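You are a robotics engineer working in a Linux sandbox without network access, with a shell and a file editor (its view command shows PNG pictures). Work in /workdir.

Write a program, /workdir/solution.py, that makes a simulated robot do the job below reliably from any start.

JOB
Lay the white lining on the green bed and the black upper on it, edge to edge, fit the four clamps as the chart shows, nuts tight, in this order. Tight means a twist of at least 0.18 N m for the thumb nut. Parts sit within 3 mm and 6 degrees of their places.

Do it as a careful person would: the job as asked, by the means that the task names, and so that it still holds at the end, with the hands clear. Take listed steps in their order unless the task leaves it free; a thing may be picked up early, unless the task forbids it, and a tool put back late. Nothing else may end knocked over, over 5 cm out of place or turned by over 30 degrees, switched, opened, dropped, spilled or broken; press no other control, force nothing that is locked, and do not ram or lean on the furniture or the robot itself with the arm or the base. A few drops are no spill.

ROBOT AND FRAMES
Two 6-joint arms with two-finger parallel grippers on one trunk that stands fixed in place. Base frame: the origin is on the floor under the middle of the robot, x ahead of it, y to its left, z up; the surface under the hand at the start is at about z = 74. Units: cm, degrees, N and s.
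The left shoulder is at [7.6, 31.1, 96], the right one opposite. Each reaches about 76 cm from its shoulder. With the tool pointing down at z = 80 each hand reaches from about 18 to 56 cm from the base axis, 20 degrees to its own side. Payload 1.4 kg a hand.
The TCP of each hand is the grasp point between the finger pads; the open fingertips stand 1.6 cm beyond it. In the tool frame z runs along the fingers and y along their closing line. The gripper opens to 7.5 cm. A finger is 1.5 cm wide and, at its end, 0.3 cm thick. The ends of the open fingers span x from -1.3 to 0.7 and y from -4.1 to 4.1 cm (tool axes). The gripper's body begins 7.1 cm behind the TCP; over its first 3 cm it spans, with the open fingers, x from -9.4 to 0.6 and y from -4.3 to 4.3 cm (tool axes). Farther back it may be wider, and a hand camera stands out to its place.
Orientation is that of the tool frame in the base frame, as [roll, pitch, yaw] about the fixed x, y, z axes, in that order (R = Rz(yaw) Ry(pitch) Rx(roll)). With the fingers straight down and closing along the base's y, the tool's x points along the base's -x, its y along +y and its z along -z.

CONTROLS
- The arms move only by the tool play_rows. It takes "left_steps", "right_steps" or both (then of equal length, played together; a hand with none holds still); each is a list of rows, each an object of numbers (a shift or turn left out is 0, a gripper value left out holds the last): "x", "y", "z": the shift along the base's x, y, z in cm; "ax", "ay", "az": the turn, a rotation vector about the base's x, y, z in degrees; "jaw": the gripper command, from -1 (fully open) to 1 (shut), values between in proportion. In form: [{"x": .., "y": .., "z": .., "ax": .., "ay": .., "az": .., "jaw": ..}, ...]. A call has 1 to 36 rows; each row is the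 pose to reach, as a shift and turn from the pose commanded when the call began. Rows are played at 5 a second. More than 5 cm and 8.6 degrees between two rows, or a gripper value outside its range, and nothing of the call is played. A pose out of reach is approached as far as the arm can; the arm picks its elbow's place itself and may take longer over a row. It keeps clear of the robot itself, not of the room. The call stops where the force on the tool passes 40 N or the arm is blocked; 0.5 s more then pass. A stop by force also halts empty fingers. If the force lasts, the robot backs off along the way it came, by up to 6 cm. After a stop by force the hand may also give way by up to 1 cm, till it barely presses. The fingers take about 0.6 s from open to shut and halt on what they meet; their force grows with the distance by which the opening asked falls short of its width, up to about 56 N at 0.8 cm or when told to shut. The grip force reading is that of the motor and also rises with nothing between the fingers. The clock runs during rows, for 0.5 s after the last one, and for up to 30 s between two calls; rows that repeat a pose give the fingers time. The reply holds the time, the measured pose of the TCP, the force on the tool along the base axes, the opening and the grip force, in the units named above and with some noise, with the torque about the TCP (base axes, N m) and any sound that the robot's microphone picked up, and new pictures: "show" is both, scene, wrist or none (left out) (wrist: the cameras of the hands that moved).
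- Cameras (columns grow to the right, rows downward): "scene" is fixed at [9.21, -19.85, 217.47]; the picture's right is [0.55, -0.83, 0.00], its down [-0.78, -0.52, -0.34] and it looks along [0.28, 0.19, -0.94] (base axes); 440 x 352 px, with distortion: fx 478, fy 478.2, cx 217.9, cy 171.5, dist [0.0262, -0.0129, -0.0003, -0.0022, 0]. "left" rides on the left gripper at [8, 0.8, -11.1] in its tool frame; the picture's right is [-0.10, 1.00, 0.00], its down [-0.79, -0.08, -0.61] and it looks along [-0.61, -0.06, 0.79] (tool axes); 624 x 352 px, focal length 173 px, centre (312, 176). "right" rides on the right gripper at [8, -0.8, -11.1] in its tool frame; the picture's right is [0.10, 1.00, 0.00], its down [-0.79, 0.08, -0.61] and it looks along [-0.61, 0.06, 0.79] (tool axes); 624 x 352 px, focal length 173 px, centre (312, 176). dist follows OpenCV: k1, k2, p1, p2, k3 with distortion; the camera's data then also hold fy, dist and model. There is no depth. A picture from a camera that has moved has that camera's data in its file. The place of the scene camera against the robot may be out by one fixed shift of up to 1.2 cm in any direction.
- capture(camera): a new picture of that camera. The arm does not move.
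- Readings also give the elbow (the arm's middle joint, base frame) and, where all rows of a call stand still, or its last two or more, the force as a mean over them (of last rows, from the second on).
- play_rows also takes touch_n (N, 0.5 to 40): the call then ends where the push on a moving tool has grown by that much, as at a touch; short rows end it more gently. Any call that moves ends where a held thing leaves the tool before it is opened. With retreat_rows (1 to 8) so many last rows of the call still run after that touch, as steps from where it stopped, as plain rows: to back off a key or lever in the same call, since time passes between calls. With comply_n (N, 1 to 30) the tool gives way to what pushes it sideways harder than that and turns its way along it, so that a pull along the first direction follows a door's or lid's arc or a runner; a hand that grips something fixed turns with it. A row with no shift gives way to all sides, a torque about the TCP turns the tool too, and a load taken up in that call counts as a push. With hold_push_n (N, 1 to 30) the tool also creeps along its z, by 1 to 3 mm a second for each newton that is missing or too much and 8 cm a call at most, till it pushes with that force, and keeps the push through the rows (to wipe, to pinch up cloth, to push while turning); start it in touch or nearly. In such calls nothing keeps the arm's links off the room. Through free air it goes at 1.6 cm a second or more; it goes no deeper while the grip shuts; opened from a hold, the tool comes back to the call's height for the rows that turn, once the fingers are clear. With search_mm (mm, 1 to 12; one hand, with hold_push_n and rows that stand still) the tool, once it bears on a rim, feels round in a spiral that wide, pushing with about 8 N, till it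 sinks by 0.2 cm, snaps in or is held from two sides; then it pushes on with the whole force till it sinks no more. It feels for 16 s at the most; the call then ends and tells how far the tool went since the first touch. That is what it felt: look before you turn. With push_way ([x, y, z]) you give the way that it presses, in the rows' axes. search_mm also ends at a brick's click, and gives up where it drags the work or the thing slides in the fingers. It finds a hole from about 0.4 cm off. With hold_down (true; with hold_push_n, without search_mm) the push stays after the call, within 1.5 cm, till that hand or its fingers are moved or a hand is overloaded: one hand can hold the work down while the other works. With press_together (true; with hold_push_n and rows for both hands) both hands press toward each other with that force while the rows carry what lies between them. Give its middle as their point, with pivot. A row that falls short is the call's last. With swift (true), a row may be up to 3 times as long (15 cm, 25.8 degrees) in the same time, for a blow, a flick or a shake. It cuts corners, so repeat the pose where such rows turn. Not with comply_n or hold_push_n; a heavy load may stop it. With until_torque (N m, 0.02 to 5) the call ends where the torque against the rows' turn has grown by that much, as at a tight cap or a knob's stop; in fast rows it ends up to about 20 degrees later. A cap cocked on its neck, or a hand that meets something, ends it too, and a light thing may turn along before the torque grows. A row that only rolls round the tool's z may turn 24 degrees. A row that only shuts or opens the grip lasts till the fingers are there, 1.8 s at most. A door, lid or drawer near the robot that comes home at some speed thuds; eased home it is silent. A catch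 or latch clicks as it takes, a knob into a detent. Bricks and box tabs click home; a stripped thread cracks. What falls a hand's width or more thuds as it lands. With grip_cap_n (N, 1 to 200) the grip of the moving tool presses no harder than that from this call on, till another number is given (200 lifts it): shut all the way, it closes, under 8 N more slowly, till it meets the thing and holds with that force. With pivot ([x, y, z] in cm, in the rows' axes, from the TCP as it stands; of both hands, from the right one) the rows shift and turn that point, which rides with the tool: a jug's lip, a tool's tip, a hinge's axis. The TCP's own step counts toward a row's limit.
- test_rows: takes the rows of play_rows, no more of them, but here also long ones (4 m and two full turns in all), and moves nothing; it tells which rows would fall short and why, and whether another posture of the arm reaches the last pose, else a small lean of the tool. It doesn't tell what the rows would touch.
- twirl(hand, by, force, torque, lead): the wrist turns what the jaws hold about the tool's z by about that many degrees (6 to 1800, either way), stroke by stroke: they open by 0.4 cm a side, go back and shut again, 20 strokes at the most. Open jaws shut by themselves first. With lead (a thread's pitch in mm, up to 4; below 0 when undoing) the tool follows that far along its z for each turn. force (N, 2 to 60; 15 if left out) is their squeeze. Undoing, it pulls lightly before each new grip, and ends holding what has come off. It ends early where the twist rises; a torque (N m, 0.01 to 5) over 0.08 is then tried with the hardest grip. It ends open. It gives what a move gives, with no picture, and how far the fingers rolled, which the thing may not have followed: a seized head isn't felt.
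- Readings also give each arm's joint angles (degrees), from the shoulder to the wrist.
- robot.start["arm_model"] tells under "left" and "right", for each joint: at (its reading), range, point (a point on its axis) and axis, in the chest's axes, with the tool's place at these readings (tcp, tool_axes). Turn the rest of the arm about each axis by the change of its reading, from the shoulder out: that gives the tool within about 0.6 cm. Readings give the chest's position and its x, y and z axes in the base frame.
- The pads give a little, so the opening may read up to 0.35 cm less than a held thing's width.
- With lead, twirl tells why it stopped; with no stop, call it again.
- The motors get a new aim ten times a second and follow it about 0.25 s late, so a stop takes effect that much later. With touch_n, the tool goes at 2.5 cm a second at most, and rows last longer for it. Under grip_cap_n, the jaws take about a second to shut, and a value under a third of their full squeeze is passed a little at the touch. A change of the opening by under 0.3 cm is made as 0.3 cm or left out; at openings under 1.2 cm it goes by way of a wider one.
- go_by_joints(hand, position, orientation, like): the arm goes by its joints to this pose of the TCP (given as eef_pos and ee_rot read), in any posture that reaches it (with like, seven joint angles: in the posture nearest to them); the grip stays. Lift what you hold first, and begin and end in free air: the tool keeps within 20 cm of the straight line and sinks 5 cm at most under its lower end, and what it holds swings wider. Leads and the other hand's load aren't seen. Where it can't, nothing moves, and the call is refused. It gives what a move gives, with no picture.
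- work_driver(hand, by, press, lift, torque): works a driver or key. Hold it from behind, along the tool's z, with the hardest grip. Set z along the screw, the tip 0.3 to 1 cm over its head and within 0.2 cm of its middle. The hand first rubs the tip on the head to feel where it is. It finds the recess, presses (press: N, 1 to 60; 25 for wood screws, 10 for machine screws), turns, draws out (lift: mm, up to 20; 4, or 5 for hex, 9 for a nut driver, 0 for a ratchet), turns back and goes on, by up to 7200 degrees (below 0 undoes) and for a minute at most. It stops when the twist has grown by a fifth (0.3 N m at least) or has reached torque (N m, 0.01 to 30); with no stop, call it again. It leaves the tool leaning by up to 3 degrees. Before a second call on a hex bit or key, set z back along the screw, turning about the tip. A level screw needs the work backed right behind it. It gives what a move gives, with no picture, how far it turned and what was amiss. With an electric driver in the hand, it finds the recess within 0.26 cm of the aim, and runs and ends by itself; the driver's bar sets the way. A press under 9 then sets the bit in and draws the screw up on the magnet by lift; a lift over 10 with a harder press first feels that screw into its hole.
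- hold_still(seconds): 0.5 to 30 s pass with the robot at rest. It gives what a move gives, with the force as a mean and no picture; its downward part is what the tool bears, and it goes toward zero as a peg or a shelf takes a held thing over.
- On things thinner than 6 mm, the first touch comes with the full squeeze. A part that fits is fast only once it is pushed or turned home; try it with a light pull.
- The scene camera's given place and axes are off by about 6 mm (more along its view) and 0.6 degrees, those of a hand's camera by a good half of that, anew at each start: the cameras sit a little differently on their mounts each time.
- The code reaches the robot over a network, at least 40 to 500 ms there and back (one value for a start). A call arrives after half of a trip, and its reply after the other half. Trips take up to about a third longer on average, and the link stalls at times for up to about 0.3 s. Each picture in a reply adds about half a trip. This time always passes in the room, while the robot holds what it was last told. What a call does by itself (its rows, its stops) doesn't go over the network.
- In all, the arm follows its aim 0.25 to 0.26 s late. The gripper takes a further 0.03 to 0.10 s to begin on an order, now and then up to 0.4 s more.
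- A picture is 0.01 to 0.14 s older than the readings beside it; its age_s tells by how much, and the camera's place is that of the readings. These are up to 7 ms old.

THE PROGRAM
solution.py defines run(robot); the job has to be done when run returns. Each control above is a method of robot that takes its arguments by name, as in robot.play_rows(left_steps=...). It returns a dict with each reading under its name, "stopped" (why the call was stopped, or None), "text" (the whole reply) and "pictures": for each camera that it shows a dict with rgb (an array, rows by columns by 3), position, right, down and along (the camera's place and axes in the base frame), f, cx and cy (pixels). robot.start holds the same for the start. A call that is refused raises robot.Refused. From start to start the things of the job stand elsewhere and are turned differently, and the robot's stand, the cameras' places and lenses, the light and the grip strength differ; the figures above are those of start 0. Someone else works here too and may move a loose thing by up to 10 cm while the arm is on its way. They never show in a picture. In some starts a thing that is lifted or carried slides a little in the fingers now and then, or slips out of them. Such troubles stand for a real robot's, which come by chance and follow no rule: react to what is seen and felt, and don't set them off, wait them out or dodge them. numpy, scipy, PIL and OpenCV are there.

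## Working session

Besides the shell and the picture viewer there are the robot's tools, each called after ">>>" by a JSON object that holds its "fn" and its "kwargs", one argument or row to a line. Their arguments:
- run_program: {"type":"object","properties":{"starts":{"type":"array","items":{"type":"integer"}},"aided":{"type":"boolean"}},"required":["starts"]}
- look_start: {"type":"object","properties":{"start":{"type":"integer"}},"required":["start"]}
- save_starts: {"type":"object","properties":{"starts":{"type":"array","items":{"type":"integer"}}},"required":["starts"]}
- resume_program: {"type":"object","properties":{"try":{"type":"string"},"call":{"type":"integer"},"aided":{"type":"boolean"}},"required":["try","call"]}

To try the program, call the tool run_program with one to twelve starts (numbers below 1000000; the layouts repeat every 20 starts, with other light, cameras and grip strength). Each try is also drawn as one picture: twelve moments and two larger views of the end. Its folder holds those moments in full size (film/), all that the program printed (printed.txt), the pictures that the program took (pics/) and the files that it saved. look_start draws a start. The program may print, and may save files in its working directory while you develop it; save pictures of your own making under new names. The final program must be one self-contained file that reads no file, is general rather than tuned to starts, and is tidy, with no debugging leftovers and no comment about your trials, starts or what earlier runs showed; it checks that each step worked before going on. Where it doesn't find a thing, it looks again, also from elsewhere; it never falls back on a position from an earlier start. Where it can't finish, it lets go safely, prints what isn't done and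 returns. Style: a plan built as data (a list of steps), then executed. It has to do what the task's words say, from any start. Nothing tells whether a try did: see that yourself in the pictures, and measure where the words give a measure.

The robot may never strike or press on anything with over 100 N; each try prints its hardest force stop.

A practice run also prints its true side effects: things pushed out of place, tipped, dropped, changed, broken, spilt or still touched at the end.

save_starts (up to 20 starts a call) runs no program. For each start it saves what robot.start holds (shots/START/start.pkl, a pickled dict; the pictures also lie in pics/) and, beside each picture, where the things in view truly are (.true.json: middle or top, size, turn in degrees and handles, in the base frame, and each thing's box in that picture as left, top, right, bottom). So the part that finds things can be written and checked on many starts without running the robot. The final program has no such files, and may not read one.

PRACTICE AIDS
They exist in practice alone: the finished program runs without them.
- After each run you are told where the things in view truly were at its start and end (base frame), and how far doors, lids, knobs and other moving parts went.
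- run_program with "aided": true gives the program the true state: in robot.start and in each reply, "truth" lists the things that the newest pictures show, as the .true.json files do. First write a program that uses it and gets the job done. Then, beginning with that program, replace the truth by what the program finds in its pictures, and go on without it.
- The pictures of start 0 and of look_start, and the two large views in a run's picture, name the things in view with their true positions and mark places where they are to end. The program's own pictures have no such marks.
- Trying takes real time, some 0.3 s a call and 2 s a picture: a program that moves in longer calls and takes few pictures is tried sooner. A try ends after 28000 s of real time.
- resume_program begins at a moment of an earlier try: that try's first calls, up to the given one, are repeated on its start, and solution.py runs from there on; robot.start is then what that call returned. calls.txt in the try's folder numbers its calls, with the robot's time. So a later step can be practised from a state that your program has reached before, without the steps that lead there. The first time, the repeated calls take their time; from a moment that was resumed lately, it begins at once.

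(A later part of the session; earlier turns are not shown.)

```bash
cd /workdir && cat src/20_arm.py src/50_bench.py
```

```text
# ---------------------------------------------------------------- arms

JOINTS = [0, 1, 3, 4, 5, 6]
FRICTION_LAG = np.array([0.22, 0.92, 0.50, 0.48, 0.48, 0.38]) * DEG
LAG_SCATTER = 0.18 * DEG
JOINT_STIFFNESS = np.array([8000.0] * 3 + [1000.0] * 3)
SHOULDER_STIFFNESS = 5000.0
TRUNK = np.array([17.1, 44.0, 86.0])
SHOULDER_RADIUS, SHOULDER_TOP = 7.8, 104.0
# Errors of an arm: joint zeros, place and turn of its base and of its camera, play, sag.
ZERO, BASE, MOUNT, PLAY, SAG = (slice(0, 6), slice(6, 12), slice(12, 18), slice(18, 24),
                                slice(24, 27))
ERROR_SPREAD = np.r_[np.array([2.0, 0.8, 0.8, 3.0, 3.0, 3.0]) * DEG,
                     [3.5, 3.5, 1.2], np.array([0.7, 0.7, 4.0]) * DEG,
                     [0.3] * 3, [0.35 * DEG] * 3, [0.08 * DEG] * 6, [0.3 * DEG] * 3]
USUAL_ERRORS = np.r_[np.zeros(18), np.array([-0.12, -0.04, 0, -0.03, -0.08, -0.03]) * DEG,
                     np.zeros(3)]


def read_tool(reply, side):
    roll, pitch, yaw = np.array(reply[side + "_ee_rot"]) * DEG
    rotation = turn([0, 0, yaw]) @ turn([0, pitch, 0]) @ turn([roll, 0, 0])
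    return pose(reply[side + "_eef_pos"], rotation)


def nearest_rotation(columns):
    left, _, right = np.linalg.svd(np.column_stack(columns))
    return left @ right


def read_camera(picture):
    axes = nearest_rotation([picture["right"], picture["down"], picture["along"]])
    return pose(picture["position"], axes)


class Arm:
    """One arm's kinematics, both as its motors read them and as the pictures show them to be."""

    def __init__(self, start, side):
        model = start["arm_model"][side]
        chest = pose(start["chest position"], nearest_rotation(start["chest axes"]))
        self.side = side
        self.sign = 1 if side == "left" else -1
        self.reference = np.array(model["at"])[JOINTS] * DEG
        self.limits = np.array(model["range"])[JOINTS] * DEG
        self.points = apply(chest, np.array(model["point"])[JOINTS])
        self.axes = unit(np.array(model["axis"])[JOINTS] @ chest[:3, :3].T)
        self.reference_tool = chest @ pose(model["tcp"], nearest_rotation(model["tool_axes"]))
        self.mount = inverse(read_tool(start, side)) @ read_camera(start["pictures"][side])
        self.measure_links()
        self.errors = USUAL_ERRORS.copy()
        self.covariance = np.diag(ERROR_SPREAD ** 2)
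        self.sightings = []
        self.finger_sightings = []
        self.lose_aim(start)

    def measure_links(self):
        """The links of the upright arm, as height + 1j * reach, and the TCP from the wrist."""
        tool, points, _ = self.chain(np.array([0, 0, 0, 0, 90, 0]) * DEG)
        wrist = np.r_[points[5, :2], points[4, 2]]
        steps = np.diff(np.vstack([points[:4], wrist]), axis=0)
        self.links = steps[:, 2] + 1j * steps[:, 0]
        self.wrist_to_tcp = -apply(inverse(tool), wrist)

    def read(self, reply):
        self.read_pose = read_tool(reply, self.side)
        joints = np.array(reply[self.side + "_joint angles"])[JOINTS] * DEG
        self.joints = self.solve(self.read_pose, joints, self.chain)[0]
        self.set_aim(self.aim)
        self.gap = reply[self.side + "_finger_gap"]
        self.grip = reply[self.side + "_grip_force"]
        self.force = np.array(reply.get(self.side + "_mean force")
                              or reply[self.side + "_contact_force"])
        self.moment = np.array(reply[self.side + "_moment"])

    def lose_aim(self, reply, likely=None):
        """The robot has set the commanded pose itself, somewhere near the pose that is read."""
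        self.aim = read_tool(reply, self.side)
        if likely is not None and np.linalg.norm(difference(likely, self.aim)[:3]) < 2:
            self.aim = likely
        self.aim_doubt = np.full(6, (0.5 * DEG) ** 2)
        self.read(reply)

    def give(self, force):
        """How far below what it touches the hand has to aim, here, to press with this force."""
        return force * self.radius(self.aim[:3, 3]) ** 2 / SHOULDER_STIFFNESS

    def follow_push(self, force):
        """The robot has lowered the commanded pose till the tool presses with this force."""
        below = self.read_pose[2, 3] - self.aim[2, 3]
        self.set_aim(shifted(self.aim, UP * (below - self.give(force + 3))))
        self.aim_doubt = np.maximum(self.aim_doubt, (1.0 * DEG) ** 2)

    def set_aim(self, aim):
        self.aim = aim
        self.lag = self.solve(aim, self.joints, self.chain)[0] - self.joints
        self.play = np.clip(self.lag / (0.5 * self.friction(self.joints)), -1, 1)

    def infer_aim(self, runs):
        """After these last runs through free air, the joints trail the aim by their friction."""
        gain = (np.abs(runs) > DEG) * self.aim_doubt / (self.aim_doubt + LAG_SCATTER ** 2)
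        lag = self.lag + gain * (np.sign(runs) * self.friction(self.joints) - self.lag)
        self.aim_doubt = (1 - gain) * self.aim_doubt + (0.04 * DEG) ** 2
        self.set_aim(self.chain(self.joints + lag)[0])

    def margin(self, joints):
        """How far the joints are from the nearest end of their ranges."""
        return np.minimum(joints - self.limits[:, 0], self.limits[:, 1] - joints).min(-1)

    def chain(self, joints):
        """The tool's pose as the motors would read it, with each joint's point and axis."""
        rotation, shift = np.eye(3), np.zeros(3)
        points, axes = np.empty((6, 3)), np.empty((6, 3))
        for k, (point, axis) in enumerate(zip(self.points, self.axes)):
            points[k], axes[k] = rotation @ point + shift, rotation @ axis
            rotation = rotation @ turn(axis * (joints[k] - self.reference[k]))
            shift = points[k] - rotation @ point
        return pose(shift, rotation) @ self.reference_tool, points, axes

    def sag_loads(self, joints):
        """About how far out the weights lie from the three pitch joints, less the usual."""
        upper = np.sin(joints[1])
        fore = np.sin(joints[1] + joints[2])
        hand = np.sin(joints[1] + joints[2] + joints[3])
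        return np.array([upper + 0.7 * fore + 0.3 * hand - 1.1, fore + 0.4 * hand - 0.8, hand])

    def friction(self, joints):
        """By how much each joint trails its aim as it slides; the shoulder's load adds to it."""
        return FRICTION_LAG * [1, max(1 + self.sag_loads(joints)[0] / 1.1, 0.3), 1, 1, 1, 1]

    def true_chain(self, joints, play=np.zeros(6)):
        true_joints = joints + self.errors[ZERO] + self.errors[PLAY] * play
        true_joints[1:4] += self.errors[SAG] * self.sag_loads(joints)
        tool, points, axes = self.chain(true_joints)
        base = self.base
        return base @ tool, apply(base, points), axes @ base[:3, :3].T

    @property
    def base(self):
        foot = pose(self.points[0])
        return nudged(foot, self.errors[BASE]) @ inverse(foot)

    @property
    def tool(self):
        return self.true_chain(self.joints, self.play)[0]

    @property
    def true_mount(self):
        return nudged(self.mount, self.errors[MOUNT])

    def solve(self, goal, joints, chain=None):
        """The joint readings for a pose of the tool, and whether they reach it."""
        chain = chain or self.true_chain
        joints = joints.copy()
        scale = np.array([1, 1, 1, 20, 20, 20.0])
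        for _ in range(30):
            tool, points, axes = chain(joints)
            miss = difference(goal, tool) * scale
            if np.abs(miss).max() < 2e-3:
                return joints, True
            slopes = np.hstack([cross(axes, tool[:3, 3] - points), axes]) * scale
            step = np.linalg.solve(slopes @ slopes.T + 0.05 * np.eye(6), slopes @ miss)
            joints += step * min(1.0, 0.4 / np.abs(step).max())
        return joints, False

    def bearing(self, position):
        """The direction from the shoulder to this position."""
        return np.arctan2(position[1] - self.points[0, 1], position[0] - self.points[0, 0])

    def radius(self, position):
        return np.hypot(*(position[:2] - self.points[0, :2]))

    def postures(self, tools):
        """Joint readings for any number of poses, without play and sag; nan where too far."""
        tools = inverse(self.base) @ tools
        across, along = tools[..., :3, 0], tools[..., :3, 2]
        wrist = tools[..., :3, 3] - tools[..., :3, :3] @ self.wrist_to_tcp - self.points[0]
        outward = unit(wrist * [1, 1, 0])
        hinge = cross(UP, outward)
        pitch = np.arctan2((along * outward).sum(-1), along[..., 2]) % (2 * np.pi)
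        shoulder, upper, fore, link = self.links
        reach = (wrist[..., 2] + 1j * (wrist * outward).sum(-1)
                 - shoulder - link * np.exp(1j * pitch))
        cosine = (abs(reach) ** 2 - abs(upper) ** 2 - abs(fore) ** 2) / abs(2 * upper * fore)
        elbow = np.arccos(np.clip(cosine, -1, 1)) - np.angle(fore)
        lift = np.angle(reach / (upper + fore * np.exp(1j * elbow)))
        unrolled = np.cos(pitch)[..., None] * outward - np.sin(pitch)[..., None] * UP
        roll = np.arctan2((cross(unrolled, across) * along).sum(-1), (unrolled * across).sum(-1))
        joints = [-self.sign * np.arctan2(outward[..., 1], outward[..., 0]), lift, elbow,
                  pitch - lift - elbow, np.arccos(-self.sign * (along * hinge).sum(-1)),
                  -self.sign * roll]
        joints = np.stack(joints, -1) - self.errors[ZERO]
        return np.where(cosine[..., None] < 0.985, joints, np.nan)

    def reaches(self, tools, gap=4.5, spare=3 * DEG):
        """Which of the poses lie within the joints' ranges and keep the hand off the robot."""
        joints = self.postures(tools).reshape(-1, 6)
        good = self.margin(joints) > spare
        hand = np.tile(apply(self.reference_tool, hand_points(gap)), (good.sum(), 1, 1))
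        for k in range(5, -1, -1):
            angles = (joints[good, k] - self.reference[k])[:, None, None]
            arms = hand - self.points[k]
            across = cross(self.axes[k], arms)
            hand += np.sin(angles) * across + (1 - np.cos(angles)) * cross(self.axes[k], across)
        beside = np.linalg.norm((hand - self.points[0])[..., :2], axis=-1) > SHOULDER_RADIUS
        good[good] = ((np.abs(hand) > TRUNK).any(2)
                      & (beside | (hand[..., 2] > SHOULDER_TOP))).all(1)
        return good.reshape(tools.shape[:-2])

    def strain(self, tools):
        """0 for easy poses, more near a straight elbow or a joint's end; inf out of reach."""
        joints = self.postures(tools)
        strain = (np.clip(2 - joints[..., 2] / (35 * DEG), 0, 1)
                  + np.clip(1.4 - self.margin(joints) / (9 * DEG), 0, 1))
        return np.where(self.reaches(tools), strain, np.inf)

    def leaned(self, tool, angle):
        """The pose with its fingers swung away from the shoulder."""
        bearing = self.bearing(tool[:3, 3])
        return nudged(tool, angle * np.array([0, 0, 0, np.sin(bearing), -np.cos(bearing), 0]))

    def eased(self, tool):
        """The pose, leaned as far as the arm needs to reach it."""
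        for angle in np.arange(0, 61, 5) * DEG:
            if self.reaches(self.leaned(tool, angle)):
                return self.leaned(tool, angle)
        raise Trouble("the %s arm can't reach %s" % (self.side, tool[:3, 3].round()))

    def camera_model(self, joints, play):
        """The camera's pose, its slopes by the errors, and the scatter that they don't explain."""
        tool, points, axes = self.true_chain(joints, play)
        camera = tool @ self.true_mount
        by_joint = np.hstack([cross(axes, camera[:3, 3] - points), axes]).T
        slopes = np.zeros((6, len(self.errors)))
        slopes[:, ZERO] = by_joint
        slopes[:, BASE] = np.eye(6)
        slopes[:3, 9:12] = cross(np.eye(3), camera[:3, 3] - points[0]).T
        slopes[:, MOUNT] = np.kron(np.eye(2), tool[:3, :3])
        slopes[:, PLAY] = by_joint * play
        slopes[:, SAG] = by_joint[:, 1:4] * self.sag_loads(joints)
        scatter = (by_joint @ by_joint.T * (0.08 * DEG) ** 2
                   + np.diag([0.02 ** 2] * 3 + [(0.04 * DEG) ** 2] * 3))
        return camera, slopes, scatter

    def expected_camera(self):
        camera, slopes, scatter = self.camera_model(self.joints, self.play)
        return camera, slopes @ self.covariance @ slopes.T + scatter

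    def calibrate(self):
        """Finds the errors that best explain all sightings of the pallet and of the fingers."""
        for _ in range(4):
            normal = np.diag(ERROR_SPREAD ** -2.0)
            pull = normal @ (USUAL_ERRORS - self.errors)
            for mount, weight in self.finger_sightings:
                normal[MOUNT, MOUNT] += weight
                pull[MOUNT] += weight @ difference(mount, self.true_mount)
            for joints, play, seen, information in self.sightings:
                camera, slopes, scatter = self.camera_model(joints, play)
                weight = information @ np.linalg.inv(np.eye(6) + scatter @ information)
                miss = difference(seen, camera)
                if len(self.sightings) > 4:
                    weight = weight / (1 + miss @ weight @ miss / 30)
                normal += slopes.T @ weight @ slopes
                pull += slopes.T @ weight @ miss
            self.covariance = np.linalg.inv(normal)
            self.errors = self.errors + self.covariance @ pull


# ---------------------------------------------------------------- the bench

# Places of the hand from the middle of its own shoulder line: x, y outward, z, yaw outward, pitch.
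LOOKOUTS = [(30, 19, 96, 0, 0), (36, 19, 100, -30, 10), (28, 24, 100, -50, 15),
            (38, 30, 100, 30, 15)]
PARK = (27, 45, 96, 0, 0)
# The same in the pallet's frame.
PALLET_VIEWS = [(0, 10, 90, -10, 0), (-3, 8, 84, -80, 0), (3, 11, 82, -110, 0),
                (-4, -4, 84, -120, 15), (-9, 7, 82, -40, 0), (-6, -3, 83, 45, 15)]


def stance(arm, x, y, z, yaw, pitch):
    return tool_pose([x, arm.sign * y, z], arm.sign * yaw * DEG, pitch * DEG)


class Bench:
    """What is known of the things on the table, and the looks and ways that rest on it."""

    def __init__(self, rig):
        self.rig = rig
        self.arms = list(rig.arms.values())
        self.pallet = self.chart = None
        self.bare_spots = []
        self.laid = []
        self.loose = []
        self.fitted = []
        self.held = {}

    def seat(self, index, z):
        return self.pallet @ flat_pose(SEATS[index], z)

    def floor(self, point):
        """The height of what a part stands on at this place."""
        local = apply(inverse(self.pallet), point)
        for polygon, z in ((BED, BED_Z + 0.5), (PLATE, PLATE_Z)):
            if depth_inside(polygon, [local])[0] > 0:
                return z
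        return TABLE_Z

    def fitted_solids(self):
        return [apply(self.seat(index, PLATE_Z + CLAMP.height * (kind is NUT)), kind.corners)
                for kind, index in self.fitted]

    def obstacles(self, apart_from=None):
        """The convex things on the table, each as its corners."""
        solids = self.fitted_solids() + [apply(part.frame, part.kind.corners)
                                         for part in self.loose if part is not apart_from]
        if self.chart is not None:
            solids.append(apply(self.chart, CHART))
        if self.pallet is not None:
            solids += [apply(self.pallet, prism(polygon, TABLE_Z - 1, top)) for polygon, top in
                       ((PLATE, PLATE_Z), (BRACKETS, PLATE_Z), (BED, BED_Z + 0.65))]
            solids += [apply(self.seat(index, PLATE_Z), prism(circle(0.3, 8) - [x, 0], 0, top))
                       for index in range(len(SEATS))
                       for x, top in ((0, STUD_TOP_Z - PLATE_Z), (PIN_BEHIND_STUD, 1.7))]
        return solids

    def clearance(self, frames, points, apart_from=None, floors=None):
        """For each frame, how near these points of it come to anything; 3 or more counts as 3.

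        Given the floor that each frame stands on, only what rises above that floor counts.
        """
        world = points @ frames[:, :3, :3].transpose(0, 2, 1) + frames[:, None, :3, 3]
        gaps = np.full(world.shape[:2], 3.0)
        if floors is None:
            gaps, floors = np.minimum(gaps, world[..., 2] - TABLE_Z), np.zeros(len(frames))
        for solid in self.obstacles(apart_from):
            near = ((world > solid.min(0) - 3) & (world < solid.max(0) + 3)).all(-1)
            near[solid[:, 2].max() < floors + 0.3] = False
            if near.any():
                faces = spatial.ConvexHull(solid).equations
                outside = (world[near] @ faces[:, :3].T + faces[:, 3]).max(1)
                gaps[near] = np.minimum(gaps[near], outside)
        return gaps.min(1)

    def way(self, arm, goal, attempt=0):
        """Poses that lead to the goal through free air, by joints, drawn back where needed."""
        def drawn_back(tool):
            outward = unit((tool[:3, 3] - arm.points[0]) * [1, 1, 0])
            position = arm.points[0] + outward * np.clip(arm.radius(tool[:3, 3]), 28, 38)
            return tool_pose([*position[:2], TRUNK[2] + 3], yaw_of(tool))

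        start, points = arm.tool, hand_points(arm.gap)
        if arm in self.held:
            kind, held = self.held[arm]
            points = np.vstack([points, apply(held, kind.corners)])
        needed = min(1.5, self.clearance(np.array([start, goal]), points).min() - 0.3)
        ways = []
        for stops in ([], [shifted(start, 2 * UP), shifted(goal, 2 * UP)], [drawn_back(goal)],
                      [drawn_back(start)], [drawn_back(start), drawn_back(goal)])[2 * attempt:]:
            joints = np.vstack([arm.joints, arm.postures(np.array(stops + [goal]))])
            if not (arm.margin(joints[1:]) > DEG).all():
                continue
            poses = [arm.true_chain(between_joints)[0] for first, last in zip(joints, joints[1:])
                     for between_joints in np.linspace(
                         first, last, 2 + int(np.abs(last - first).max() / (7 * DEG)))[1:]]
            poses[-1] = goal
            close_set = [tool for first, last in zip([start] + poses, poses)
                         for tool in between(first, last, 1.0)]
            if self.clearance(np.array(close_set), points).min() > needed:
                ways.append((np.sum(~arm.reaches(np.array(poses), arm.gap, DEG)), poses))
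                if not ways[-1][0]:
                    break
        if not ways:
            raise Trouble("the %s arm finds no free way to %s" % (arm.side, goal[:3, 3].round()))
        return min(ways, key=lambda way: way[0])[1]

    def travel(self, arm, goal, **options):
        """Takes one hand to a goal, with the other out of its way."""
        goals = {arm: goal}
        for other in self.arms:
            park = stance(other, *PARK)
            if other is not arm and np.linalg.norm(difference(park, other.tool)[:3]) > 8:
                self.travel_both({other: park})
        self.travel_both(goals, **options)

    def travel_both(self, goals, **options):
        for attempt in range(3):
            if self.rig.go_both({arm: self.way(arm, goal, attempt) for arm, goal in goals.items()},
                                stride=4.5, **options):
                return
        raise Trouble("a hand is stopped on its way")

    def landmarks(self, covered):
        return [Body(self.pallet @ pose(BED_Z * UP), BED_OUTLINE, "green",
                     check=green_beside(-1) if covered else None),
                Body(self.pallet @ pose(PLATE_Z * UP), PLATE_OUTLINE, "steel")]

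    def look(self, arm, view=None, covered=False, pressing=False):
        """A view from where the hand is. What it shows of the pallet calibrates a free arm."""
        view = view or self.rig.view(arm)
        if self.chart is not None:
            view.hide(apply(self.chart, CHART))
        if pressing:
            view.covariance = view.covariance + np.diag([0.15 ** 2] * 3 + [(0.4 * DEG) ** 2] * 3)
        marks = self.landmarks(covered or bool(self.laid))
        expected = view.camera, view.covariance
        if len(arm.sightings) < 3:
            fit(view, marks[:1], (10, 6, 4))
            view.covariance = expected[1]
        seen, information = fit(view, marks, (4, 3, 2.5))
        matched = sum(mark.matched for mark in marks)
        if matched <= max(15, 0.6 * sum(mark.good.sum() for mark in marks)):
            view.camera, view.covariance = expected
        elif not pressing:
            arm.sightings.append((arm.joints, arm.play, seen, information))
            arm.calibrate()
        return view

    def sight_bed(self, arm):
        """The view from here and the bed's pose in it, by the arm's own readings; or None."""
        self.rig.see_fingers(arm, self.rig.view(arm))
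        view = self.rig.view(arm)
        place = find_flat(view, view.tint("green"), BED, BED_Z, view.tool[:2, 3], 40)
        if place is not None:
            bed = Body(flat_pose(place, BED_Z), BED_OUTLINE, "green",
                       np.r_[3, 3, 2, 5 * DEG, 5 * DEG, 10 * DEG])
            fit(view, [bed], (12, 8, 5, 3), move_camera=False)
            if bed.match > 0.7 and bed.matched > 50:
                return view, bed.frame

    def find_pallet(self):
        """Finds the pallet with both hands. From then on all poses are as the pallet has them."""
        for lookout in LOOKOUTS:
            self.travel_both({arm: stance(arm, *lookout) for arm in self.arms},
                             gap=FULL_GAP, show="wrist")
            sights = {arm: self.sight_bed(arm) for arm in self.arms}
            if all(sights.values()):
                break
        else:
            raise Trouble("the pallet isn't in sight")
        first, second = (bed for _, bed in sights.values())
        self.pallet = flat_pose(place_of(nudged(first, difference(second, first) / 2)), 0)
        for arm, (view, bed) in sights.items():
            view.camera = self.pallet @ pose(BED_Z * UP) @ inverse(bed) @ view.camera
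            self.look(arm, view)

    def calibrate(self, side):
        """Looks at the bare pallet from postures like those of the work to come."""
        arm = self.rig.arms[side]
        for view in PALLET_VIEWS:
            goal = arm.eased(self.pallet @ stance(arm, *view))
            self.travel(arm, goal, gap=FULL_GAP, show="wrist")
            if len(arm.finger_sightings) < 4:
                self.rig.see_fingers(arm, self.rig.view(arm))
            self.look(arm)
        if len(arm.sightings) < 4:
            raise Trouble("the %s hand doesn't see the pallet clearly" % arm.side)

    def overlook(self, attempt=0):
        """A view of the far half of the table from each hand; other attempts look from elsewhere."""
        aside, yaw = [(25, 0), (32, 15), (18, -15)][attempt % 3]
        self.travel_both({arm: arm.eased(shifted(stance(arm, 42, aside, 97, yaw, 25),
                                                 [0, self.pallet[1, 3], 0]))
                          for arm in self.arms}, gap=FULL_GAP, show="wrist")
        return [self.look(arm) for arm in self.arms]

    def find_chart(self):
        for attempt in range(3):
            self.chart = find_chart(self.overlook(attempt), self.pallet)
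            if self.chart is not None:
                return
        raise Trouble("the chart isn't in sight")

    def notice(self, view):
        """Brings the list of loose parts up to date with what this view shows."""
        for solid in self.fitted_solids():
            view.hide(solid)
        found = [part for kind in (CLAMP, NUT) for part in find_parts(view, kind, self.floor)
                 if part.sure or not any(part.is_at(spot, 3) for spot in self.bare_spots)]
        for known in self.loose:
            twins = [part for part in found
                     if part.kind is known.kind and part.is_at(known.position, 2.5)]
            if not twins:
                if not known.in_plain_sight(view):
                    found.append(known)
            elif known.sure and not twins[0].sure:
                found[found.index(twins[0])] = known
        self.loose = found

    def forget(self, position):
        """Notes that what looked like a part from afar is none."""
        self.bare_spots.append(position)
        self.loose = [part for part in self.loose if part.sure or not part.is_at(position, 3)]

    def search(self, attempt):
        """Looks over the far and the near half of the table for loose parts."""
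        for view in self.overlook(attempt):
            self.notice(view)
        if attempt:
            self.bare_spots = []
            lookout = LOOKOUTS[attempt % len(LOOKOUTS)]
            self.travel_both({arm: stance(arm, *lookout) for arm in self.arms}, show="wrist")
            for arm in self.arms:
                self.notice(self.look(arm))

    def stand_clear(self):
        """Sets down whatever a hand still holds, and takes both hands away from the work."""
        for arm in self.arms:
            try:
                if arm.grip > 5 and arm.gap > 0.15:
                    below = shifted(arm.aim, (TABLE_Z + TIP - arm.tool[2, 3]) * UP)
                    self.rig.play({arm: between(arm.aim, below, 1.0)}, touch_n=8)
                    self.rig.relax(arm, gap=arm.gap + 2)
                if arm.tool[2, 3] < STUD_TOP_Z + 4:
                    self.rig.play({arm: between(arm.aim, shifted(arm.aim, 4 * UP), 1.0)})
                self.travel_both({arm: stance(arm, *PARK)})
            except (Trouble, self.rig.robot.Refused) as trouble:
                print("The %s hand stays where it is, as %s." % (arm.side, trouble))
```

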